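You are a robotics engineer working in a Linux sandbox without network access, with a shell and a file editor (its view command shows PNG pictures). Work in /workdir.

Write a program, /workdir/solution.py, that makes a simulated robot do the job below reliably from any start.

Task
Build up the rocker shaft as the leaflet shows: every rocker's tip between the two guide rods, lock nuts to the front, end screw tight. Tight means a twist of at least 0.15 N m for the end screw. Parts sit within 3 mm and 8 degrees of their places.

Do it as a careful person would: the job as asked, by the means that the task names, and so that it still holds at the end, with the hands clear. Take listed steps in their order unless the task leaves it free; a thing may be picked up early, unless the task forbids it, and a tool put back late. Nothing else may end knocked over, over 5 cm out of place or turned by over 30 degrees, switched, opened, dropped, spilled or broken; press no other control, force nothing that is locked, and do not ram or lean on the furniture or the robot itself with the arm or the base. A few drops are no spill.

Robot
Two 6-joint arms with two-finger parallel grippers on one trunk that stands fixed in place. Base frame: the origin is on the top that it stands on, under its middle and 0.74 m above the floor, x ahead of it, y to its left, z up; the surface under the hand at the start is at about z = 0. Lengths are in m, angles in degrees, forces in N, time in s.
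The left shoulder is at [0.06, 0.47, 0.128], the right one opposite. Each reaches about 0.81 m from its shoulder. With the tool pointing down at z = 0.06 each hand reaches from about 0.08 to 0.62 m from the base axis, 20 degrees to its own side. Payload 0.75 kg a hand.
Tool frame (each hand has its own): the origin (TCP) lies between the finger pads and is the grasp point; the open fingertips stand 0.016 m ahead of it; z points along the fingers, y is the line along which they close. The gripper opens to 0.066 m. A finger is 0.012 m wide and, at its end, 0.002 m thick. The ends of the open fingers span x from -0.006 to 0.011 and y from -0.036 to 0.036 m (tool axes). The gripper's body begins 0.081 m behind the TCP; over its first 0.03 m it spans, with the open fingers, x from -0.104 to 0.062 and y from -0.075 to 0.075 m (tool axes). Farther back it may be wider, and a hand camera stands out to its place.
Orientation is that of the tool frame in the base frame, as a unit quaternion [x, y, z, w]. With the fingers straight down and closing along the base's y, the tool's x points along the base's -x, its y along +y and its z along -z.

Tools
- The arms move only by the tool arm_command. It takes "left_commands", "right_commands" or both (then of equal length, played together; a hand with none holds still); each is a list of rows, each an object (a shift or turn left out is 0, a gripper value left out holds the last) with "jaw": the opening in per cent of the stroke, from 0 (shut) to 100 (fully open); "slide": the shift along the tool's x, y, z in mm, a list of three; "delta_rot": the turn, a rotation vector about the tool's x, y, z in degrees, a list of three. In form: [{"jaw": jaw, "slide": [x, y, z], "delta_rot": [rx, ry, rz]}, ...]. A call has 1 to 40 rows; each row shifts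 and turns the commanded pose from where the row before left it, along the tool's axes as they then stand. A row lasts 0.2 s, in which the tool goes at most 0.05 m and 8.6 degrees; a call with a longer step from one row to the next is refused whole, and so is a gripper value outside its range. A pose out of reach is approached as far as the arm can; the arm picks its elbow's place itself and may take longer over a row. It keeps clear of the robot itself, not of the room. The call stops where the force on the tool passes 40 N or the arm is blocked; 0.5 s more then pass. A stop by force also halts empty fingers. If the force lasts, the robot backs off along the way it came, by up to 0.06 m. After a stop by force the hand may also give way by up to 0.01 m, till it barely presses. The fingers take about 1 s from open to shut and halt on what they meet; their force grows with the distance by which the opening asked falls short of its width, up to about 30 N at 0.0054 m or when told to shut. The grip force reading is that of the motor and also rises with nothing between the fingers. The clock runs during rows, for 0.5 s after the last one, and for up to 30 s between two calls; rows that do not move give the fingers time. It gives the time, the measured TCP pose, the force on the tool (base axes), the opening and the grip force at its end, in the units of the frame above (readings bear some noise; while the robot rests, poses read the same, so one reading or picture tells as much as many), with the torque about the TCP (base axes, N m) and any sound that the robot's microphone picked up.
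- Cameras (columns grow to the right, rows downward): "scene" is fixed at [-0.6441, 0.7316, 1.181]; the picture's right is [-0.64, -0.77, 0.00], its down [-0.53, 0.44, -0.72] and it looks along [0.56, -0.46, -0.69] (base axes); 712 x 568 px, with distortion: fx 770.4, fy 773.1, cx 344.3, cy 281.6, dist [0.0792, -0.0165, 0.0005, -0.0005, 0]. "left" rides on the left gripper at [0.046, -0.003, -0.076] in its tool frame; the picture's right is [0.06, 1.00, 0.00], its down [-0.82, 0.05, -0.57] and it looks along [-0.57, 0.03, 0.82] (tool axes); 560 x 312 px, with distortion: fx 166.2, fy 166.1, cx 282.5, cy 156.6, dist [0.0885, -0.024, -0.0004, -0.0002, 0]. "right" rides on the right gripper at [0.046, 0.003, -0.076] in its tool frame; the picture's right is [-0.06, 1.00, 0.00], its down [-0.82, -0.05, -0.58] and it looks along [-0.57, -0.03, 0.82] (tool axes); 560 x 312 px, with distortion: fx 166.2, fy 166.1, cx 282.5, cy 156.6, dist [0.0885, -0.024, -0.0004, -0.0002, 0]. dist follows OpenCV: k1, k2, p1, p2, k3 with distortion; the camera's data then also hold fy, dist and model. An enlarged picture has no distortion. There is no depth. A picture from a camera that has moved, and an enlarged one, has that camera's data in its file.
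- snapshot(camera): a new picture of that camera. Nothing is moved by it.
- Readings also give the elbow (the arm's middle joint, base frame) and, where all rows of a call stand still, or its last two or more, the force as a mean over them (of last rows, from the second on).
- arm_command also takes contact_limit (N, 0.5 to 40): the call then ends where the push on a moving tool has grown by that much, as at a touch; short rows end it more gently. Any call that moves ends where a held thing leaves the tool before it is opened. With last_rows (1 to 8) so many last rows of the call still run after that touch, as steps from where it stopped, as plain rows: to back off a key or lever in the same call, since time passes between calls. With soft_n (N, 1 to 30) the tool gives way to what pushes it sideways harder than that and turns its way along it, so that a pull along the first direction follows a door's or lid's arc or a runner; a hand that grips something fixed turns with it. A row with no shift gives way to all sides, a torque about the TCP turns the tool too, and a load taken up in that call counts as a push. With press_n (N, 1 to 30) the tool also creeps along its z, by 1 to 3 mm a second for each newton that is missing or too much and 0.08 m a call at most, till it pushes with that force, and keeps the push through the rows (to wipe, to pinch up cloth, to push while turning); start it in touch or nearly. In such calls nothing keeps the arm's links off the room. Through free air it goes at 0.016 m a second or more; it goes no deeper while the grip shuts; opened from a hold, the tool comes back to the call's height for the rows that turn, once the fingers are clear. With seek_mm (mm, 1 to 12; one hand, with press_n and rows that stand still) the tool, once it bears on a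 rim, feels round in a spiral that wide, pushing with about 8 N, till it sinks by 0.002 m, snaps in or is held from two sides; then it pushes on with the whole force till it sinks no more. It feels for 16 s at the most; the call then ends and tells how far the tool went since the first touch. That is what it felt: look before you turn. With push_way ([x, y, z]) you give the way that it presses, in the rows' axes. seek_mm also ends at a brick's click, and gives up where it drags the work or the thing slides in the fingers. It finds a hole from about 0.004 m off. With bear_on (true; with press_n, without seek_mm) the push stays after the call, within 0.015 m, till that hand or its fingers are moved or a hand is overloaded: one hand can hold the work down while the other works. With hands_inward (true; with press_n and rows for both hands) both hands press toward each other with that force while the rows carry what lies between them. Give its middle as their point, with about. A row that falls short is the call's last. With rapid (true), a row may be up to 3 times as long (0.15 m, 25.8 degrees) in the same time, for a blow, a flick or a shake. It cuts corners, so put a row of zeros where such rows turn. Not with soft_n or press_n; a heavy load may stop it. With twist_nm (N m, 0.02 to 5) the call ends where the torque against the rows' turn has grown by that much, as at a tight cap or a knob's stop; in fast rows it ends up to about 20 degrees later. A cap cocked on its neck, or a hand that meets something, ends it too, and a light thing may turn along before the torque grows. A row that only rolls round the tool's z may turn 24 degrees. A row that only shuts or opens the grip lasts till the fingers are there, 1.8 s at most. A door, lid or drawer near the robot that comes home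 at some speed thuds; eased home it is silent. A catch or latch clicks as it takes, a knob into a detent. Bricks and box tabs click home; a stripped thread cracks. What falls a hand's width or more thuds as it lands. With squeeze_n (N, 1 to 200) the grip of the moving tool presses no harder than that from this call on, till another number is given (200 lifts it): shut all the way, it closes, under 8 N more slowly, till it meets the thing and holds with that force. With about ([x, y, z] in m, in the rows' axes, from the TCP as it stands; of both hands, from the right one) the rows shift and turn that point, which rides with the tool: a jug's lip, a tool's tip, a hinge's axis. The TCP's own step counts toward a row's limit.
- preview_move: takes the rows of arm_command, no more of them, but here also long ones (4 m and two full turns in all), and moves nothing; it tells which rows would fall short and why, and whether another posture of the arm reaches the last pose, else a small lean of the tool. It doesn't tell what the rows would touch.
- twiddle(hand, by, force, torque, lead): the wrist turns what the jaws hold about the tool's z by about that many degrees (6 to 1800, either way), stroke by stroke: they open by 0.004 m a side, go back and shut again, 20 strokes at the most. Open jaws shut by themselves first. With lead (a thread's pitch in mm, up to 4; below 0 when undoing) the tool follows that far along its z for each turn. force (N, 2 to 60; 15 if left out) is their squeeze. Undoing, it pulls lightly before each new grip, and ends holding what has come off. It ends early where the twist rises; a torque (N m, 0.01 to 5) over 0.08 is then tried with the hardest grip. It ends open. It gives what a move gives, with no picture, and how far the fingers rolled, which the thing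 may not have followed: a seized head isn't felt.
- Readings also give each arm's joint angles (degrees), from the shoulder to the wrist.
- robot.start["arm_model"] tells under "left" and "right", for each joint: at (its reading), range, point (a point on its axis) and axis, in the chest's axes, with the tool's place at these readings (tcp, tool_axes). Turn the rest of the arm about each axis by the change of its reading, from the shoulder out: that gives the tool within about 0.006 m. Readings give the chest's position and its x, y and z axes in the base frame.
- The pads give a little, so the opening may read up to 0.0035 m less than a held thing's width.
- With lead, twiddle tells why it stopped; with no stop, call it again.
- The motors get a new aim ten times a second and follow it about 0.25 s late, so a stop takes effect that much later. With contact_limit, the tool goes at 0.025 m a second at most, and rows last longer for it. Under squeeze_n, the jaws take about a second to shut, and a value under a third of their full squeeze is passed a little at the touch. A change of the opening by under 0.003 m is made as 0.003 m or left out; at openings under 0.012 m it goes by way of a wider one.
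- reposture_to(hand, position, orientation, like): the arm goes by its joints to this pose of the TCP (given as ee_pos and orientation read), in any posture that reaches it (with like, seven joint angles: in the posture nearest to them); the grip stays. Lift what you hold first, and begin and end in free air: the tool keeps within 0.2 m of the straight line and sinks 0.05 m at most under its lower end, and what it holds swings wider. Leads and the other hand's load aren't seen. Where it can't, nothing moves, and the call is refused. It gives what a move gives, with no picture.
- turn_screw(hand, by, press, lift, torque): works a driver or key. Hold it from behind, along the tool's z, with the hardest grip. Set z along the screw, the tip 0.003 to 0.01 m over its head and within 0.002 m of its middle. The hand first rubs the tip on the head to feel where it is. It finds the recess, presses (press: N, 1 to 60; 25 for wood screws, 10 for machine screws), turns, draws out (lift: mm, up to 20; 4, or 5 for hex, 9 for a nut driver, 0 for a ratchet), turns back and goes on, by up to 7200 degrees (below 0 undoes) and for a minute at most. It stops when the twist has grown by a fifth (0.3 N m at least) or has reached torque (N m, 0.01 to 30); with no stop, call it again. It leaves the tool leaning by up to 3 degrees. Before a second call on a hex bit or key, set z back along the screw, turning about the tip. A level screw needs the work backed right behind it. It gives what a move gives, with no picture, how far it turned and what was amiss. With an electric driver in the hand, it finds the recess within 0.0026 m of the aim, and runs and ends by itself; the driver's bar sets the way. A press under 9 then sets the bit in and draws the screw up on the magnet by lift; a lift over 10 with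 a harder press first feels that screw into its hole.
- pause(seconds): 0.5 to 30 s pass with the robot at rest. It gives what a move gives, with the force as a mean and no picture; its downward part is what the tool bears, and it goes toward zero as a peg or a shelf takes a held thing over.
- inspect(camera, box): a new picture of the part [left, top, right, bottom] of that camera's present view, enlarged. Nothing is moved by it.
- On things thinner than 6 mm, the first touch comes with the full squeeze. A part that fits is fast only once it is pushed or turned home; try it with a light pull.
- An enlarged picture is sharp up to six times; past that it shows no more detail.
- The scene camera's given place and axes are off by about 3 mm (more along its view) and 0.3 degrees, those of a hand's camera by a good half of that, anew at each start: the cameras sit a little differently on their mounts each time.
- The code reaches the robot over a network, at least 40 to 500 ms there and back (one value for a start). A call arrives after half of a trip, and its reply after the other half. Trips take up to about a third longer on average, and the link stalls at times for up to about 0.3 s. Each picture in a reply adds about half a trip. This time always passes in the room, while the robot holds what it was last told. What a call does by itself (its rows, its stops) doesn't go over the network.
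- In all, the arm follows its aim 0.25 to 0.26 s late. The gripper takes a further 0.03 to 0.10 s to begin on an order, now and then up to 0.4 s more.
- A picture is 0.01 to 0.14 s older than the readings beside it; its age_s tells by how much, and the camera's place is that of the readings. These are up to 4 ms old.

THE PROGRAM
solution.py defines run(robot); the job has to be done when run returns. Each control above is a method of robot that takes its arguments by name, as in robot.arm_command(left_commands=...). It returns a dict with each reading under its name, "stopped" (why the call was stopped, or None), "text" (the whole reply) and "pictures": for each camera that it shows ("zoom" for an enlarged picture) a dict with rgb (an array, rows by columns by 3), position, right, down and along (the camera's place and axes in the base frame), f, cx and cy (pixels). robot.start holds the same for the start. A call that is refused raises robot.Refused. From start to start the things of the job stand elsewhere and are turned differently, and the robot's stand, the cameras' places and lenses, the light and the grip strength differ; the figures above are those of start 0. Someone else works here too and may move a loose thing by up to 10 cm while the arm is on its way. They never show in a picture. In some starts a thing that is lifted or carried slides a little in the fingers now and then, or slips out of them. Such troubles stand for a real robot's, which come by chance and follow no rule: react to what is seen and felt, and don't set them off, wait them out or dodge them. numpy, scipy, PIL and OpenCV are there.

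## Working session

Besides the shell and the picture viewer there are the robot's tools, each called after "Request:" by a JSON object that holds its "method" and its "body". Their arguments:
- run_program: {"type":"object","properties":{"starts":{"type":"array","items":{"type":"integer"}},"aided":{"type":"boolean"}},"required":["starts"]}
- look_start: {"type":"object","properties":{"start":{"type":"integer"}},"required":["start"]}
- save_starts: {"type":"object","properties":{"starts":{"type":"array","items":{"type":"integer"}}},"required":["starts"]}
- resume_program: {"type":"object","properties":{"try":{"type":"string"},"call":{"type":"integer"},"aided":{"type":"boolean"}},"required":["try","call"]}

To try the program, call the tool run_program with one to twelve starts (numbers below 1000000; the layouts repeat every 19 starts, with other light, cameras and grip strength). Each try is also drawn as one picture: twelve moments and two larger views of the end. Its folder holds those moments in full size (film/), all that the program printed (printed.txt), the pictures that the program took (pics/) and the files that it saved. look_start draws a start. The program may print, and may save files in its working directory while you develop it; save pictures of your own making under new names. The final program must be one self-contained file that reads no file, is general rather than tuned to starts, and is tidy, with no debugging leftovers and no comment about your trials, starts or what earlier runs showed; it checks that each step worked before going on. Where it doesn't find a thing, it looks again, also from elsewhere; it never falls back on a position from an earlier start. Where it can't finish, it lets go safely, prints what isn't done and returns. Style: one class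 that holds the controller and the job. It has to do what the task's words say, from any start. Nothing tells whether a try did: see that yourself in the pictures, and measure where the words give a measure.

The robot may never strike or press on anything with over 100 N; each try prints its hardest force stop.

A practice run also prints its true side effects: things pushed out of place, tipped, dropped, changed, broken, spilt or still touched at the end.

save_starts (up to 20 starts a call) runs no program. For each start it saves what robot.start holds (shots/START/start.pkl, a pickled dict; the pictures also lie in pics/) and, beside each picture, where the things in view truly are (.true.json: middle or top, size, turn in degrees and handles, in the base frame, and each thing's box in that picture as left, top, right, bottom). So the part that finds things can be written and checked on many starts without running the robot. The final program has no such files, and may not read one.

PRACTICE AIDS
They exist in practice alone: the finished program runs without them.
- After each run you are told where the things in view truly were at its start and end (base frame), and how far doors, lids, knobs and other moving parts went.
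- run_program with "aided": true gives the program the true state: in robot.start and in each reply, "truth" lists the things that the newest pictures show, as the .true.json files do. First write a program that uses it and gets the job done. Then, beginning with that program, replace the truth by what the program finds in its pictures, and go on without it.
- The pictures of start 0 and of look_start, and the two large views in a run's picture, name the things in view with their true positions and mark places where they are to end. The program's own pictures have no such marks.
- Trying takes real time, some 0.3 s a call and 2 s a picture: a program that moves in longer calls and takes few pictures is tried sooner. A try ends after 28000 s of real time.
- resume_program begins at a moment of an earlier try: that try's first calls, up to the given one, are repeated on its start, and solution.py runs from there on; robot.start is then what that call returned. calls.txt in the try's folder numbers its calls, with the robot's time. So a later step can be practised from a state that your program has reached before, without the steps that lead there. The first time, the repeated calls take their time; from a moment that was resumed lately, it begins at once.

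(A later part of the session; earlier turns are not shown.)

```bash
cd /workdir; head -c 29000 dev/src/e_hand.py
```

```text
    # Planning.

    @staticmethod
    def grips(part, leans):
        """The tool's poses in the part's frame. A part that is upside down is best taken from far aside."""
        options, rest = [], part.lies or STANDING[part.kind]
        best_lean = 60 if part.toppled and not part.lies else 30
        for (point, heading, width, cost, *side_lean), lean in product(rest.grips, leans):
            R, slant = rest.R.T @ leaning(heading, lean, *side_lean), np.sin(np.radians(lean))
            point = np.r_[point[:2], max(point[2], 2.4 + 3.7 * abs(slant) - rest.height)] @ rest.R
            if not (part.kind == 'key' and part.lies and abs(lean_of(R)) < 44):     # its handle would be in the way
                options.append(Record(p=point - R @ (FINGERTIP - [3 * slant, 0, 0]), R=R, point=point, width=width,
                                      cost=cost + (abs(lean) - best_lean) ** 2 / 100 + 2 * (lean < 0)))
        return options

    @staticmethod
    def hooks(part, tip, leans):
        """Grips of no width that put a tip, given in tool axes, into a part's bore."""
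        return [Record(p=(part.form.height - 4) * UP - leaning(heading, lean) @ tip, R=leaning(heading, lean),
                       width=0, cost=(lean / 25) ** 2 + 2 * (lean < 0))
                for heading, lean in product(range(0, 360, 10), leans) if part.kind in ORDER and not part.lies]

    def grip_on(self, part):
        """The grip on a held part as it truly is."""
        return Record(p=-part.p @ part.R, R=part.R.T, width=self.opening(part.hand))

    @staticmethod
    def way_out(grip, part, R):
        """The direction in which the open hand leaves a part that is turned by R."""
        return -R @ grip.R[:, 2] if grip.width and (part.toppled or part.kind == 'key') else UP

    def posture(self, hand, grip, p, R, spare=1.5):
        """Joint readings for this grip on a part in the given pose, or None."""
        return self.reach(hand, p + R @ grip.p, R @ grip.R, spare)

    @staticmethod
    def strain(q):
        """A cost that grows as the wrist twists, the arm stretches and joints near their limits."""
        margins = np.minimum(q - JOINT_MIN, JOINT_MAX - q)
        return (q[3] / 45) ** 2 + (q[5] / 120) ** 2 + 3 * np.sum(np.maximum(1 - margins / [5, 10, 35, 10, 20, 15], 0) ** 2)

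    def access(self, hand, grip, part, p, R, slack=0.):
        """The widest opening with which the hand can come to a part in this pose and lift it, or None.

        With it comes a cost that grows as the hand's room gets scarce.
        """
        shifts = [self.way_out(grip, part, R) * way for way in (0, 20, HOVER)] + [(20 if part.mounted else HOVER) * UP]
        postures = [self.posture(hand, grip, p + shift, R, 1.2 - slack) for shift in shifts]
        if any(q is None for q in postures):
            return None
        for gap, cost in ((20, 0), (13, 1), (8, 5)) if grip.width else [(0, 0)]:
            opening = min(grip.width + gap, STROKE)
            if self.clearance(hand, postures[0], opening, [part]) > -slack:
                room = min(self.clearance(hand, q, opening, [part]) for q in postures[1:3])
                if room > -slack:
                    return Record(opening=opening, cost=cost + 0.6 * max(10 - room, 0))
        return None

    def plans(self, part, grips, place=None, hands=SIDE):
        """The ways in which a hand can take a part, where it is or at that place, the best first."""
        p, R = (place or part).p, (place or part).R
        plans, ready = [], []
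        for hand, grip in product(hands, grips):
            q = self.posture(hand, grip, p, R, 1.2)
            if q is not None:
                failed = sum(max(1 - np.linalg.norm(q - tried) / 40, 0) for tried in part.spurned)
                plans.append(Record(part=part, hand=hand, grip=grip, q=q,
                                    cost=grip.cost + self.strain(q) + 2 * (SIDE[hand] * p[1] < 0) + 8 * failed))
        for plan in sorted(plans, key=cost_of):
            while ready and ready[0].cost <= plan.cost:
                yield ready.pop(0)
            access = self.access(plan.hand, plan.grip, part, p, R)
            if access:
                plan.opening, plan.cost = access.opening, plan.cost + access.cost
                ready = sorted(ready + [plan], key=cost_of)
        yield from ready

    def on_shaft(self, z):
        return self.jig.p + z * UP

    def next_height(self):
        if len(self.stack) >= ORDER.index('cap'):
            return CAP_SEAT
        return SEAT + sum(part.form.height for part in self.stack)

    def lift_aim(self, lift, z, back=0.):
        """The lifting hand's aim with its fingertips' upper corners at that height."""
        R = self.jig.R @ leaning(lift.skew - 90 * lift.side, np.interp(z, (SEAT, LIFT_TOP), lift.leans))
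        corner = self.on_shaft(z) + self.jig.R[:, 1] * lift.under - R[:, 2] * [1, 1, 0] * back / np.hypot(*R[:2, 2])
        return aim_at(corner - R @ TIP_CORNER, R, TIP_CORNER, CENTRED)

    def plan_lift(self, hand, kind):
        """How this hand can carry a part down the shaft on its fingertips, or None.

        From the free side the fingers fork round the shaft or reach under a rocker's tail.
        From between the rods they can only reach under a rocker's tip.
        """
        side = SIDE[hand] * np.sign(self.jig.R[1, 1])
        if kind not in ROCKERS and side < 0:
            return None
        under, opening = (0, 21) if kind not in ROCKERS else (20, 4) if side > 0 else (-31, 4)
        lifts = []
        for gap, skew, leans in product((18, 45), (0, 8, -8), product((44, 50, 56), (50, 56, 62))):
            lift = Record(hand=hand, side=side, under=under, opening=opening, skew=skew, leans=leans,
                          bottom=min(self.next_height() + gap, LIFT_TOP))
            places = [(LIFT_TOP, LIFT_BACK), *product(np.linspace(LIFT_TOP, lift.bottom, 7), [0]), (lift.bottom, LIFT_BACK)]
            postures = [self.reach_aim(hand, self.lift_aim(lift, *place), 1.5) for place in places]
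            if all(q is not None for q in postures) and np.abs(np.diff(postures, axis=0)).max() < 35:
                lifts.append((gap / 3 + abs(skew) / 4 + max(map(self.strain, postures)), lift, postures))
        return next((lift for _, lift, postures in sorted(lifts, key=lambda option: option[0])
                     if all(self.clearance(hand, q, opening + 3 * (not under)) > -0.5 for q in postures[::-1])), None)

    def can_thread(self, hand):
        """A part that would fall far down the shaft needs the other hand to carry it down."""
        return self.next_height() > THREADED - SHORT_FALL or self.lifts[OTHER[hand]] is not None

    def seat_on_shaft(self, hand, grip, part):
        """The turn, and the lowest height, at which this grip can bring a part onto the shaft."""
        if not self.can_thread(hand) or not 12 < lean_of(grip.R) < 46:
            return None
        if part.kind in ROUND:
            turns = [turn(2, -SIDE[hand] * (90 + swing) - yaw_of(grip.R)) for swing in (0, 15, -15, 30, 45, 60)]
        else:
            turns = [self.jig.R @ turn(2, -90)]
        for R in turns:
            if self.posture(hand, grip, self.on_shaft(SHAFT_TOP + HOVER), R) is not None:
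                for z in np.maximum(THREADED + np.array([0, 5, 10]), self.next_height()):
                    q = self.posture(hand, grip, self.on_shaft(z), R)
                    if q is not None and self.clearance(hand, q, grip.width + 8, [part, *self.stack[-1:]]) > 0:
                        return Record(R=R, z=z)
        return None

    def delivers(self, hand, grip, part):
        """Whether this grip can bring a part to where it has to go; for the key that is the block."""
        if part.kind == 'screw':
            return 15 < lean_of(grip.R) < 48 and self.screw_turns(hand, grip)
        if part.kind == 'key':
            return abs(lean_of(grip.R)) < 66 and self.home_turns(hand, grip)
        return not part.toppled and self.seat_on_shaft(hand, grip, part)

    def direct_plan(self, part, place=None):
        """A plan that takes a part straight to its place, from where it is or from that place, or None."""
        leans = ALL_LEANS if part.kind not in ORDER else () if part.toppled else THREADING_LEANS
        return next((plan for plan in self.plans(part, self.grips(part, leans), place)
                     if self.delivers(plan.hand, plan.grip, part)), None)

    @staticmethod
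    def landing(grip, part):
        """The turn and the height in which a grip leaves a part on the table.

        A toppled part is turned as far toward upright as the table lets the hand go, and drops
        the rest of the way. The screw and the key can only lie.
        """
        if part.kind not in ORDER:
            goal = LYING[part.kind][0].R
        elif part.toppled:
            goal = turn(0, 0 if part.lies and grip.R[2, 2] < 0 else 180)
        else:
            return np.eye(3), 0.
        axis, hand = np.cross(UP, goal @ grip.R[:, 2]), hand_points(grip.width + 20)
        for tilt in range(0, 120, 3):
            R = from_rotvec(axis * tilt / np.linalg.norm(axis)) @ goal
            height = 2 - (part.form.corners @ R[2]).min()
            if (height + (grip.p + hand @ grip.R.T) @ R[2] > np.interp(hand[:, 2], [-81, 0], [11, 2.5])).all():
                break
        return R, height

    def free_places(self, hand, grip, part):
        """Places where this grip can put a part down, those handy for threading first."""
        spots = np.array(list(product(range(120, 480, 25), range(-350, 351, 25), [8.])))
        rooms = self.distance(spots, [body for body in self.bodies if body is not part])
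        handy = self.jig.p * [0, 1, 0] + [290, SIDE[hand] * (170 if self.can_thread(hand) else -130), 0]
        (rest, height), places = self.landing(grip, part), []
        size = max(part.form.solids[0].size, 0.65 * part.form.height)
        for (spot, room), yaw in product(zip(spots * [1, 1, 0], rooms), range(-180, 180, 30)):
            R = self.jig.R @ turn(2, yaw - 90) @ rest
            p = spot + height * UP - R[:, 2] * [1, 1, 0] * part.form.height / 2
            q = self.posture(hand, grip, p, R, 4) if room > size + 22 else None
            if q is not None:
                awkward = -room / 15 if part.toppled else (part.kind not in ROUND) * (yaw / 60) ** 2
                places.append(Record(p=p, R=R, cost=self.strain(q) + np.linalg.norm(spot - handy) / 60 + awkward))
        for place in sorted(places, key=cost_of)[:300 if part.kind not in ORDER else 80]:
            access = self.access(hand, grip, part, place.p, place.R)
            if access and access.cost < (6 if part.toppled else 2):
                place.opening = access.opening
                yield place

    def staging_place(self, hand, grip, part):
        """A free place where this grip can put a part down so that a better one can take it up."""
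        for place in self.free_places(hand, grip, part):
            plan = self.direct_plan(part, place)
            if plan and plan.cost < (8 if part.kind in ORDER else AWKWARD):
                return place
        return None

    def choose(self, parts):
        """The best plan to take any of these parts, or None."""
        best = min(filter(None, map(self.direct_plan, parts)), key=cost_of, default=None)
        if best and best.cost < DETOUR:
            return best
        plans = [plan for part in parts for plan in islice(self.plans(part, self.grips(part, ALL_LEANS)), 4)]
        for plan in sorted(plans, key=cost_of):
            if best and best.cost < plan.cost + DETOUR:
                break
            if any(self.free_places(plan.hand, plan.grip, plan.part)):
                return plan
        return best

    def raking_plan(self, part, hooks, hands=SIDE):
        """A plan to draw a part toward the middle of a hand's reach by one of these hooks, or None."""
        others = [body for body in self.bodies if body is not part and body.hand is None]
        ways = [length * turn(2, angle)[:, 0] for length in (40, 70, 100, 130) for angle in range(0, 360, 15)]
        for plan in islice(self.plans(part, hooks, hands=hands), 6):
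            toward = np.array([260, SIDE[plan.hand] * 170, 0]) - part.p
            for plan.way in sorted(ways, key=lambda way: np.linalg.norm(toward - way)):
                spots = part.p + np.linspace(0, plan.way, 6)[1:]
                room = self.distance(np.r_[[part.p], spots] + 8 * UP, others)
                if (np.linalg.norm(toward - plan.way) < np.linalg.norm(toward) - 20
                        and room.min() >= min(part.form.solids[0].size + 8, room[0] - 1)
                        and all(self.access(plan.hand, plan.grip, part, p, part.R) for p in spots)):
                    return plan
        return None

    def can_rake(self, part):
        return self.raking_plan(part, self.hooks(part, FINGERTIP, ALL_LEANS))

    # Handling.

    @staticmethod
    def aim_for(part, p, R, point=np.zeros(3), weights=SQUARELY):
        """The aim that gives the held part this pose; point is the part's point that matters."""
        return aim_at(p - R @ part.R.T @ part.p, R @ part.R.T, part.p + part.R @ point, weights)

    def reach_aim(self, hand, aim, spare=0.):
        return self.reach(hand, aim.p, aim.R, spare)

    def sees(self, view, body, landmarks=()):
        return any(found is body for found in self.track(view, [body, *landmarks])[0])

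    def close_up(self, hand, part):
        p, R = self.pose(part)
        return self.look_at(hand, p + R[:, 2] * part.form.height / 2, 30 + part.form.height / 3)

    def see_held(self, part, landmarks=()):
        """Measures how a part sits in the fingers."""
        if not self.sees(self.close_up(part.hand, part), part, landmarks):
            raise self.Failed(f'the {part.kind} is not where the hand took it')

    def approach(self, plan):
        """Brings a hand to its grip, after looking whether the part is still there and the hand still has room."""
        hand, grip, part = plan.hand, plan.grip, plan.part
        support = [] if part.kind in ORDER or part.lies else self.stack[-2:] if part.mounted else [self.the('block')]

        def aim(way):
            return aim_at(part.p + part.R @ grip.p + way * self.way_out(grip, part, part.R), part.R @ grip.R)

        def look():
            if not (self.knows(part) and (self.sees(self.close_up(hand, part), part, support) or self.held(hand))):
                if not part.mounted:
                    self.lose(support[0] if support else part)
                raise self.Failed(f'the {part.kind} is no longer where it was')

        part.spurned.append(plan.q)
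        self.take_turn(hand)
        self.travel(hand, self.reach_aim(hand, aim(HOVER)), plan.opening)
        if not part.mounted:
            self.update(self.look_at(hand, part.p, 75))
        look()
        access = self.access(hand, grip, part, part.p, part.R, 1.2)
        if not access or access.opening < plan.opening or self.misfit(hand, aim(HOVER)) > 20:
            part.spurned.pop()
            raise self.Failed(f'the {part.kind} needs another grip')
        self.slide(hand, aim(14))
        look()
        self.settle(hand, aim(14), 1.5)
        self.slide(hand, aim(0.5), 6)
        self.settle(hand, aim(0), 1.5, 5 if grip.width else 2, False)

    def pick(self, plan):
        hand, grip, part = plan.hand, plan.grip, plan.part
        self.approach(plan)
        self.set_jaws(hand, 0, squeeze_n=200)
        if not 0.6 * grip.width - 1.5 < self.opening(hand) < grip.width + 5:
            self.set_jaws(hand, plan.opening)
            self.shift(hand, self.way_out(grip, part, part.R) * HOVER)
            raise self.Failed(f'the fingers did not catch the {part.kind}')
        if part.kind in ROCKERS and not part.lies:          # the jaws swing it round till its flanks lie against them
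            skew = wrap(2 * yaw_of(grip.R)) / 2
            part.R = part.R @ turn(2, skew - np.clip(skew, -FLANK, FLANK))
        p, R = self.tool(hand)
        rise, part.mounted = 20 if part.mounted else HOVER, False
        part.came_from, part.spurned = Record(p=part.p, R=part.R, opening=plan.opening), []
        part.hand, part.p, part.R = hand, (part.p - p) @ R, R.T @ part.R
        part.p[1] -= (part.p + part.R @ grip.point)[1]
        self.doubt(part, IN_HAND)
        self.shift(hand, rise * UP, 10 if part.kind in ORDER else 5)
        self.see_held(part)

    def rake(self, part):
        """Draws a part that no grip reaches well nearer by its bore, with the shut fingertips or else with the key."""
        def with_key(hand, grip):
            hooks = self.hooks(part, (5 * UP - grip.p) @ grip.R, lean_of(grip.R) - np.arange(15, 51, 5))
            return self.raking_plan(part, hooks, [hand])

        plan = self.can_rake(part)
        if not plan:
            key = self.key_in_block()
            grips = [grip for grip in self.grips(key, (-45, -35, -25)) if abs(grip.R[2, 1]) < 0.1]
            fetch = next((plan for plan in self.plans(key, grips)
                          if self.home_turns(plan.hand, plan.grip) and with_key(plan.hand, plan.grip)), None)
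            if fetch:
                self.pick(fetch)
                plan = with_key(key.hand, self.grip_on(key))
        if not plan:
            self.lose(part)
            raise self.Failed(f'the {part.kind} is out of reach')
        self.approach(plan)
        self.shift(plan.hand, plan.way, 4)
        self.shift(plan.hand, HOVER * UP)
        part.p = part.p + plan.way
        self.lose(part)

    def let_go(self, part, opening):
        hand = part.hand
        part.p, part.R = self.pose(part)
        part.hand = None
        self.set_jaws(hand, opening)

    def put_down(self, part):
        """Stands a held part on the table, where a good grip can take it up again if there is such a place."""
        hand, grip = part.hand, self.grip_on(part)
        place = self.staging_place(hand, grip, part) or next(self.free_places(hand, grip, part), part.came_from)

        def aim(height):
            return self.aim_for(part, place.p + height * UP, place.R)

        self.travel(hand, self.reach_aim(hand, aim(HOVER)))
        self.track(self.close_up(hand, part), [part])
        self.slide(hand, aim(8))
        self.settle(hand, aim(6), 2)
        self.slide(hand, aim(-1.5), 4, False)
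        if part.toppled and part.kind in ORDER and abs(place.R[2, 2]) < 0.6:
            self.set_jaws(hand, 0, squeeze_n=2)
            self.shift(hand, -8 * self.tool(hand)[1][:, 2] * [1, 1, 0] - UP, 3)     # a drag helps it over
        self.let_go(part, place.opening)
        self.shift(hand, self.way_out(grip, part, part.R) * HOVER)
        if part.toppled or part.kind not in ORDER:
            self.fallen.add(part.kind)
            self.lose(part)
        else:
            part.p, part.R = part.p * [1, 1, 0], turn(2, yaw_of(part.R))
            self.doubt(part, [3, 3] + ON_TABLE[2:])
            self.update(self.look_at(hand, part.p, 60))

    def align(self, part, R, height, tolerance):
        """Brings the held part to that height over the shaft, going by what the hand's camera shows."""
        for _ in range(4):
            self.see_held(part, [self.jig])
            aim = self.aim_for(part, self.on_shaft(SHAFT_TOP + height), R, weights=CENTRED)
            if self.misfit(part.hand, aim) < tolerance:
                return
            self.settle(part.hand, aim, 0.8 * tolerance, 3)

    def thread(self, part, seat):
        """Slides the held part onto the shaft as far as the hand can go."""
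        hand = part.hand

        def aim(z):
            return self.aim_for(part, self.on_shaft(z), seat.R)

        def height():
            return self.pose(part)[0][2]

        self.travel(hand, self.reach_aim(hand, aim(SHAFT_TOP + 22)))
        self.align(part, seat.R, 22, 4)
        self.slide(hand, aim(SHAFT_TOP + 6))
        self.align(part, seat.R, 6, 0.9)
        for _ in range(3):
            if height() > SHAFT_TOP - 2.5:
                self.nudge(hand, aim(SHAFT_TOP - 6), False)
        if height() > SHAFT_TOP - 2.5:
            raise self.Failed(f'the {part.kind} did not go onto the shaft')
        self.set_jaws(hand, 0, squeeze_n=LIGHT_GRIP)
        for _ in range(7):
            if height() > seat.z + 2.5:
                self.nudge(hand, aim(max(height() - 9, seat.z)), False)
        if height() > seat.z + 5:
            raise self.Failed(f'the {part.kind} stuck on the shaft')

    def reach_under(self, lift):
        """Brings the lifting hand's fingertips in under the part that the other hand holds."""
        hand = lift.hand
        self.travel(hand, self.reach_aim(hand, self.lift_aim(lift, LIFT_TOP, LIFT_BACK)), lift.opening)
        for back, tolerance in ((14, 1.2), (0, 1.5)):
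            self.sight_jig(lift, LIFT_TOP + 15)
            self.slide(hand, self.lift_aim(lift, LIFT_TOP, back), 6)
            self.settle(hand, self.lift_aim(lift, LIFT_TOP, back), tolerance, 3)

    def sight_jig(self, lift, z):
        self.track(self.look_at(lift.hand, self.on_shaft(z), 50), [self.jig])

    def carry_down(self, lift):
        """Lowers the lifting hand along the shaft and draws it out from under its load."""
        hand = lift.hand
        stops = np.linspace(LIFT_TOP, lift.bottom, int((LIFT_TOP - lift.bottom) / 55) + 2)
        for high, low in zip(stops, stops[1:]):
            if high < LIFT_TOP:
                self.sight_jig(lift, high)
            way = [self.reach_aim(hand, self.lift_aim(lift, z), -0.8) for z in np.linspace(high, low, 7)[1:]]
            if any(q is None for q in way) or not self.glide(hand, way, 12, False):
                break
        self.slide(hand, self.lift_aim(lift, self.tool(hand)[0][2] + (self.tool(hand)[1] @ TIP_CORNER)[2], LIFT_BACK), 6)

    def fetch(self, kind):
        """Gets a part of this kind into a hand, by a grip that can bring it to its place."""
        for _ in range(8):
            part = next(filter(None, map(self.held, SIDE)), None)
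            if part is None:
                parts = self.search(f'the {kind}', lambda: self.loose(kind))
                plan = self.choose(parts)
                if plan and (plan.cost < AWKWARD or not self.can_rake(plan.part)):
                    self.pick(plan)
                else:
                    self.rake(plan.part if plan else max(parts, key=lambda part: part.p[0]))
            elif part.kind != kind:
                self.put_key_back()
            elif self.delivers(part.hand, self.grip_on(part), part):
                return part
            else:
                self.put_down(part)
        raise self.Failed(f'no grip on the {kind} reaches its place')

    def slid_home(self, kind):
        """Whether a part that slipped out right over the shaft is nowhere else to be found."""
        if self.lost_at is None or np.linalg.norm((self.lost_at - self.jig.p)[:2]) > 20:
            return False
        with suppress(self.Failed):
            return not self.search(f'the {kind}', lambda: kind not in self.missing())
        return True

    def mount(self, number):
        """Puts the leaflet's part of that number onto the shaft."""
        kind = ORDER[number - 1]
        if len(self.stack) == number:
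            return
        if self.slid_home(kind):
            part = self.new_body(kind, self.on_shaft(self.next_height()), yaw_of(self.jig.R) - 90)
            part.mounted = True
            self.bodies.append(part)
            self.stack.append(part)
            return
        self.lifts = {hand: self.plan_lift(hand, kind) for hand in SIDE}
        part = self.fetch(kind)
        seat = self.seat_on_shaft(part.hand, self.grip_on(part), part)
        hand = part.hand
        lift = self.next_height() <= THREADED - SHORT_FALL and self.lifts[OTHER[hand]]
        self.thread(part, seat)
        if lift:
            self.reach_under(lift)
        self.let_go(part, self.opening(hand) + 9)
        part.mounted, part.p, part.R = True, self.on_shaft(self.next_height()), seat.R
        self.stack.append(part)
        self.shift(hand, (SHAFT_TOP + 45 - self.tool(hand)[0][2]) * UP)
        if lift:
            self.carry_down(lift)
        self.witness = lift.hand if lift else hand

    def check_seat(self):
        """Looks whether the last part has slid down to its seat, from elsewhere if need be."""
        part, hand = self.stack[-1], self.witness
        seat, R = part.p[2], part.R
        for heading in (None, 0, 25, -25):
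            if heading is not None:
                hand = OTHER[hand]
                axes = leaning(heading - SIDE[hand] * 90, 50)
                self.take_turn(hand)
                self.travel(hand, self.reach(hand, self.on_shaft(seat + 35) - axes @ (FINGERTIP + 75 * UP), axes), STROKE)
            part.p, part.R = self.on_shaft(seat), R
            self.doubt(part, [0.2, 0.2, 2, 0.2, 0.2, 3])
            view = self.look_at(hand, part.p + part.form.height * UP, 50)
            seated = self.sees(view, part, [self.jig]) and abs(part.p[2] - seat) < 3
            part.p = self.on_shaft(seat)
            if seated:
                part.state = self.jig.state
                return
        raise self.Failed(f'the {part.kind} is not on its seat')
```

```bash
cd /workdir; cat dev/src/f_screw.py; cat dev/sum.sh
```

```text
    # The end screw and its key.

    def insert(self, thing, seat, R, depth):
        """Lowers the held screw or key so deep into the hole in the seat's top.

        Both are dark, so their ends are measured from higher up, where they stand clear. The
        last millimetre is felt: the end rests lightly on the rim and is nudged till it sinks.
        """
        hand, end = thing.hand, min(solid.low[2] for solid in thing.form.solids) * UP
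        landmarks = [seat] + [part for part in self.stack[-3:] if part is not seat]

        def mouth():
            return seat.p + seat.form.height * UP

        def tip():
            p, axes = self.pose(thing)
            return p + axes @ end

        def aim(height, aside=0.):
            return self.aim_for(thing, mouth() + height * UP + aside - end, R, end, CENTRED)

        self.take_turn(hand)
        self.travel(hand, self.reach_aim(hand, aim(16)))
        if seat.kind == 'block' and not self.sees(self.look_at(hand, mouth(), 70), seat):
            self.lose(seat)
            raise self.Failed('the block is no longer where it was')
        for _ in range(4):
            self.see_held(thing, landmarks)
            self.track(self.look_at(hand, mouth() + 8 * UP, 20), [thing] + landmarks)
            self.nudge(hand, aim(7))
            self.settle(hand, aim(3), 1.3, 4)
            self.track(self.look_at(hand, mouth(), 20), landmarks)
            self.nudge(hand, aim(-1.5), False)
            aside = np.zeros(3)
            for count in range(10):
                if tip()[2] < mouth()[2] - 3.2:
                    break
                if count == 2:
                    self.track(self.look_at(hand, mouth(), 20), landmarks)
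                    self.touches(thing, tip(), seat, mouth()[2] - 0.3)
                aside = np.clip(0.5 * aside + 0.3 * (mouth() - tip()) * [1, 1, 0], -2.5, 2.5)
                self.nudge(hand, aim(-4, aside), False)
            self.see_held(thing, landmarks)
            if tip()[2] < mouth()[2] - 2.5 and np.linalg.norm((tip() - mouth())[:2]) < 3:
                break
            self.shift(hand, (mouth()[2] + 16 - tip()[2]) * UP, 4)
        else:
            raise self.Failed(f'the {thing.kind} did not go into its hole')
        if depth > 7:
            self.set_jaws(hand, 0, squeeze_n=LIGHT_GRIP)
        with suppress(self.Failed):                         # it may drop home by itself
            for height in np.linspace(-4, -depth, int(depth / 8) + 2)[1:]:
                self.nudge(hand, aim(height), False)

    def turns(self, hand, grip, low, high, yaws=range(-180, 180, 3), spare=1.5):
        """Those of the yaws in which this grip can lower a thing from high to low, the best first."""
        options = []
        for yaw in yaws:
            postures = [self.posture(hand, grip, p, turn(2, yaw), spare) for p in (low, high)]
            if all(q is not None for q in postures):
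                options.append((self.strain(postures[1]), yaw))
        return [yaw for _, yaw in sorted(options)]

    def handiest(self, thing, leans, turns):
        """The plan to take a thing up that leaves the hand a good choice of turns where it has to go."""
        plans = [plan for lean in leans for plan in islice(self.plans(thing, self.grips(thing, [lean])), 3)]
        choices = [(min(len(turns(plan.hand, plan.grip)), 16), plan) for plan in plans]
        return self.first(plan for count, plan in sorted(choices, key=lambda choice: choice[1].cost - choice[0]) if count)

    def screw_turns(self, hand, grip):
        return self.turns(hand, grip, self.on_shaft(SCREW_DROPPED), self.on_shaft(CAP_TOP + SCREW_LENGTH + 16))

    def set_screw(self):
        """Takes the screw from the block, or from where it fell, and stands it in the shaft's end."""
        screw = self.needed('screw')
        if screw.mounted:
            return
        if screw.lies:
            screw = self.fetch('screw')
        elif not screw.hand:
            self.pick(self.handiest(screw, (22, 28, 34, 40), self.screw_turns))
        hand = screw.hand
        self.insert(screw, self.stack[-1], turn(2, self.first(self.screw_turns(hand, self.grip_on(screw)))), 10)
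        self.leave_standing(screw, self.on_shaft(SCREW_DROPPED), 26)
        self.shift(hand, 12 * UP - 20 * self.tool(hand)[1][:, 2])

    def leave_standing(self, thing, p, opening):
        """Lets go of the screw or the key, which then stands at p in its hole."""
        self.let_go(thing, opening)
        thing.p, thing.R, thing.lies, thing.toppled = p, turn(2, yaw_of(thing.R)), None, False
        thing.mounted = p[2] > SHAFT_TOP
        self.doubt(thing, [1, 1, 1.5, 2, 2, 5])

    def dropped_in(self, thing):
        """Whether the screw or the key, which has left the fingers, stands in its hole on the shaft."""
        hand, p = thing.hand, self.pose(thing)[0]
        if thing.kind in ORDER or np.linalg.norm((p - self.jig.p)[:2]) > 10 or not self.the('screw'):
            return False
        z = SCREW_DROPPED if thing.kind == 'screw' else self.the('screw').p[2] + SCREW_HEAD - 5
        self.leave_standing(thing, self.on_shaft(z), 36)
        return self.sees(self.close_up(hand, thing), thing)

    def needed(self, kind):
        return self.search(f'the {kind}', lambda: self.the(kind))

    def first(self, options):
        for option in options:
            return option
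        raise self.Failed('no grip reaches both places')

    def upright(self, point, depth):
        """The free hand that stands most upright over a point, and its axes, with the point so deep between the tips."""
        options = []
        for hand, lean, swing in product(SIDE, range(0, 34, 2), range(-60, 45, 10)):
            R = leaning(SIDE[hand] * (90 + swing), -lean)
            postures = [self.reach(hand, point + rise * UP - R[:, 2] * (FINGERTIP[2] - depth), R, 1.5) for rise in (-6, 30)]
            if all(q is not None for q in postures) and not self.held(hand):
                options.append((lean ** 2 / 60 + self.strain(postures[0]), hand, R @ turn(2, SIDE[hand] * postures[0][5])))
        return self.first(sorted(options, key=lambda option: option[0]))[1:]

    @staticmethod
    def aim_along(point, R, depth):
        """The aim that has the point on the last joint's axis, so deep between the fingertips."""
        inside = (FINGERTIP[2] - depth) * UP
        return aim_at(point - R @ inside, R, inside, CENTRED * [1, 1, 2.5, 1, 1, 0.5])

    def over_screw(self, screw):
        """Brings the hand that will twirl the screw over it; gives that hand and its axes."""
        hand, R = self.upright(screw.p + SCREW_HEAD * UP, 4)
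        R = R @ turn(2, -STROKE_ANGLE / 2)
        self.take_turn(hand)
        self.travel(hand, self.reach_aim(hand, self.aim_along(screw.p + (SCREW_HEAD + 16) * UP, R, 4)), 28)
        self.gauge_screw(screw, hand)
        return hand, R

    def gauge_screw(self, screw, hand):
        """Measures how high the screw stands, and turns its model to the corners of its socket."""
        screw.p = self.on_shaft(screw.p[2])
        self.doubt(screw, [0.2, 0.2, 1.5, 0.1, 0.1, 0.1])
        if not self.sees(self.look_at(hand, screw.p, 26), screw, self.stack[-3:]):
            raise self.Failed('the screw is not in the shaft')
        view = self.look_at(hand, screw.p + SCREW_HEAD * UP, 10)
        self.track(view, [screw, self.stack[-1]])
        rings = [level(circle(radius, corners=96), SCREW_HEAD - 0.4) + screw.p for radius in np.linspace(2.7, 3.5, 6)]
        shades = sample(view.smooth, self.project(view, np.array(rings))).sum((0, 2))
        screw.R = turn(2, -np.degrees(np.angle(-np.fft.fft(shades)[6])) / 6)

    def twirl(self, screw, hand, R, angles):
        """Turns the screw's head between the fingertips by each angle, and then looks at it."""
        aim = self.aim_along(screw.p + SCREW_HEAD * UP, R, np.clip(screw.p[2] + SCREW_HEAD - CAP_TOP - 3.5, 5, 8))
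        self.slide(hand, aim, 5)
        self.settle(hand, aim, 1)
        for angle in angles:
            self.set_jaws(hand, 0, squeeze_n=10)
            whole = self.opening(hand) > 8 and self.roll(hand, angle)
            self.set_jaws(hand, 21)
            if not whole:
                break
            screw.p = screw.p - angle / 360 * SCREW_PITCH * UP
            self.roll(hand, -angle)
        self.set_jaws(hand, 28)
        self.shift(hand, 16 * UP, 5)
        self.glide(hand, [self.reach_aim(hand, self.aim_along(screw.p + (SCREW_HEAD + 16) * UP, R, 4), -0.8)])
        self.gauge_screw(screw, hand)

    def run_screw_down(self):
        """Turns the screw in with the fingers till its head is nearly on the cap."""
        screw = self.the('screw')
        hand, R = self.over_screw(screw)
        for _ in range(10):
            before = screw.p[2]
            strokes = min(int((before - CAP_TOP - 1.2) / SCREW_PITCH * 360 / STROKE_ANGLE), 4)
            if strokes < 1:
                return
            self.twirl(screw, hand, R, [STROKE_ANGLE] * strokes)
            if before - 0.2 * strokes < screw.p[2] < CAP_TOP + 3:
                return
        if screw.p[2] > CAP_TOP + 4.5:
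            raise self.Failed('the screw does not run down')

    def key_turns(self, hand, grip, **options):
        top = self.the('screw').p + SCREW_HEAD * UP
        return self.turns(hand, grip, top - 5 * UP, top + 16 * UP, **options)

    def line_up_socket(self, hand, grip):
        """Backs the screw off till its socket stands so that this grip can bring the key into it."""
        screw = self.the('screw')
        for _ in range(8):
            yaws = np.array(self.key_turns(hand, grip))
            middle = np.degrees(np.angle(np.exp(1j * np.radians(yaws)).sum()))
            if abs(wrap(6 * (yaw_of(screw.R) - middle))) / 6 < 1.5 * len(yaws) - 8:
                return
            twirling, R = self.over_screw(screw)
            self.twirl(screw, twirling, R, [(yaw_of(screw.R) - middle) % 60 - 60])

    def set_key(self):
        """Takes the key from the block and stands it in the screw's socket."""
        screw, key = self.the('screw'), self.key_in_block()
        if key.mounted:
            return
        if not key.hand:
            plan = self.handiest(key, (-35, -40, -45), self.key_turns)
            self.line_up_socket(plan.hand, plan.grip)
            self.pick(plan)
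        hand, grip = key.hand, self.grip_on(key)
        if not self.key_turns(hand, grip, yaws=yaw_of(screw.R) + np.arange(0, 360, 60), spare=0.5):
            self.line_up_socket(hand, grip)
        yaw = self.first(self.key_turns(hand, grip, yaws=yaw_of(screw.R) + np.arange(0, 360, 60), spare=0.5))
        self.insert(key, screw, turn(2, yaw), 6)
        self.leave_standing(key, self.pose(key)[0], 36)
        self.shift(hand, 25 * UP - 20 * self.tool(hand)[1][:, 2], 6)

    def find_standing_key(self, key, hand):
        """Measures the key where it stands in the screw."""
        view, yaw, scores = self.close_up(hand, key), yaw_of(key.R), {}
        key.p = self.on_shaft(key.p[2])
        for more in range(-36, 37, 6):
            key.R = turn(2, yaw + more)
            edges = self.edges(view, key)
            scores[more] = self.match(view, edges, 6 / edges.pixel)[0]
        key.R = turn(2, yaw + max(scores, key=scores.get))
        self.doubt(key, [0.4, 0.4, 1.5, 2.5, 2.5, 6])
        if not self.sees(view, key, self.stack[-2:]):
            raise self.Failed('the key is not in the screw')

    def across(self, key, hand, R, height):
        """The aim with the fingers on both sides of the key's handle and the most room to turn it."""
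        y = np.cross(R[:, 2], key.R[:, 0])
        aims = [self.aim_along(key.p + key.R @ HANDLE + height * UP, np.c_[np.cross(side, R[:, 2]), side, R[:, 2]], 7)
                for side in (y / np.linalg.norm(y), -y / np.linalg.norm(y))]
        postures = [self.reach_aim(hand, aim, -0.8) for aim in aims]
        return self.first(aim for _, aim in sorted(((-SIDE[hand] * q[5], aim) for q, aim in zip(postures, aims)
                                                    if q is not None), key=lambda option: option[0]))

    def twist(self, hand):
        """The torque against a clockwise turn of the last joint, with that joint's friction."""
        return -np.dot(self.reply[hand + '_torque'], self.read_pose(hand)[1][:, 2])

    def tighten(self):
        """Turns the key by its handle, which lies loosely between the fingers, till the twist has risen."""
        key = self.the('key')
        hand, R = self.upright(key.p + key.R @ HANDLE, 7)
        self.take_turn(hand)
        for _ in range(6):
            self.travel(hand, self.reach_aim(hand, self.across(key, hand, R, 30), -0.8), 44)
            self.find_standing_key(key, hand)
            self.travel(hand, self.reach_aim(hand, self.across(key, hand, R, 25), -0.8))
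            aim = self.across(key, hand, R, 0)
            self.slide(hand, aim, 5)
            self.settle(hand, aim, 1)
            self.set_jaws(hand, 22, squeeze_n=200)
            start = self.joints(hand)[5]
            while SIDE[hand] * self.joints(hand)[5] > -155 and self.roll(hand, 12) and self.twist(hand) < TIGHT:
                pass
            tight = self.twist(hand) >= TIGHT
            key.R = turn(2, -max(abs(self.joints(hand)[5] - start) - 20, 0)) @ key.R
            self.set_jaws(hand, 44)
            self.shift(hand, 30 * UP)
            self.find_standing_key(key, hand)
            if tight:
                return
        raise self.Failed('the screw did not come tight')

    def home_turns(self, hand, grip):
        """The yaws in which this grip can put the key back into the block as it stood."""
        bottom = self.needed('block').p + IN_BLOCK['key']
        yaws = yaw_of(self.key_home) + np.array([0, 180, 10, -10, 190, 170, 20, -20, 200, 160])
        return [yaw for yaw in yaws if self.turns(hand, grip, bottom, bottom + 46 * UP, [yaw], 3)
                and self.clearance(hand, self.posture(hand, grip, bottom, turn(2, yaw)), 36, [self.the('key')]) > 0]

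    def put_key_back(self):
        """Brings the key to its hole in the block, from the screw or from where it fell."""
        key = self.needed('key')
        if key.lies:
            key = self.fetch('key')
        elif key.mounted:
            self.pick(self.first(plan for plan in self.plans(key, self.grips(key, range(0, -56, -5)))
                                 if len(self.home_turns(plan.hand, plan.grip)) > 2))
        elif not key.hand:
            return
        hand, block = key.hand, self.needed('block')
        self.insert(key, block, turn(2, self.first(self.home_turns(hand, self.grip_on(key)))), 30)
        self.leave_standing(key, block.p + IN_BLOCK['key'], 36)
        self.shift(hand, -HOVER * self.tool(hand)[1][:, 2], 6)
        if not self.sees(self.close_up(hand, key), key, [block]):
            self.fallen.add('key')
            self.lose(key)
            raise self.Failed('the key is not in the block')

    def key_in_block(self):
        """The key; if it has fallen, it is first stood in the block again."""
        if self.needed('key').lies:
            self.put_key_back()
        return self.needed('key')
#!/bin/bash
# sum.sh RUN [starts] : the mishaps of a run
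r=$1; shift
for d in /workdir/runs/${r}_start*; do s=${d##*start}; if [ -n "$1" ] && [[ ! " $* " =~ " $s " ]]; then continue; fi
echo "=== $s"; grep -E "MISHAP|RAKE|LOSE|Stopped|Traceback|Error|arm_command\]|reposture_to\]|built up|not clear|PUT DOWN" $d/printed.txt | sed -e "s/approached as far as the arm can//; s/'//g; s/Not done: \([^,]*\),.*/ND \1/" | cut -c1-170 | awk '{k=$0; gsub(/[0-9.-]+/,"",k); if (seen[k]++<2) print}' ; done
```

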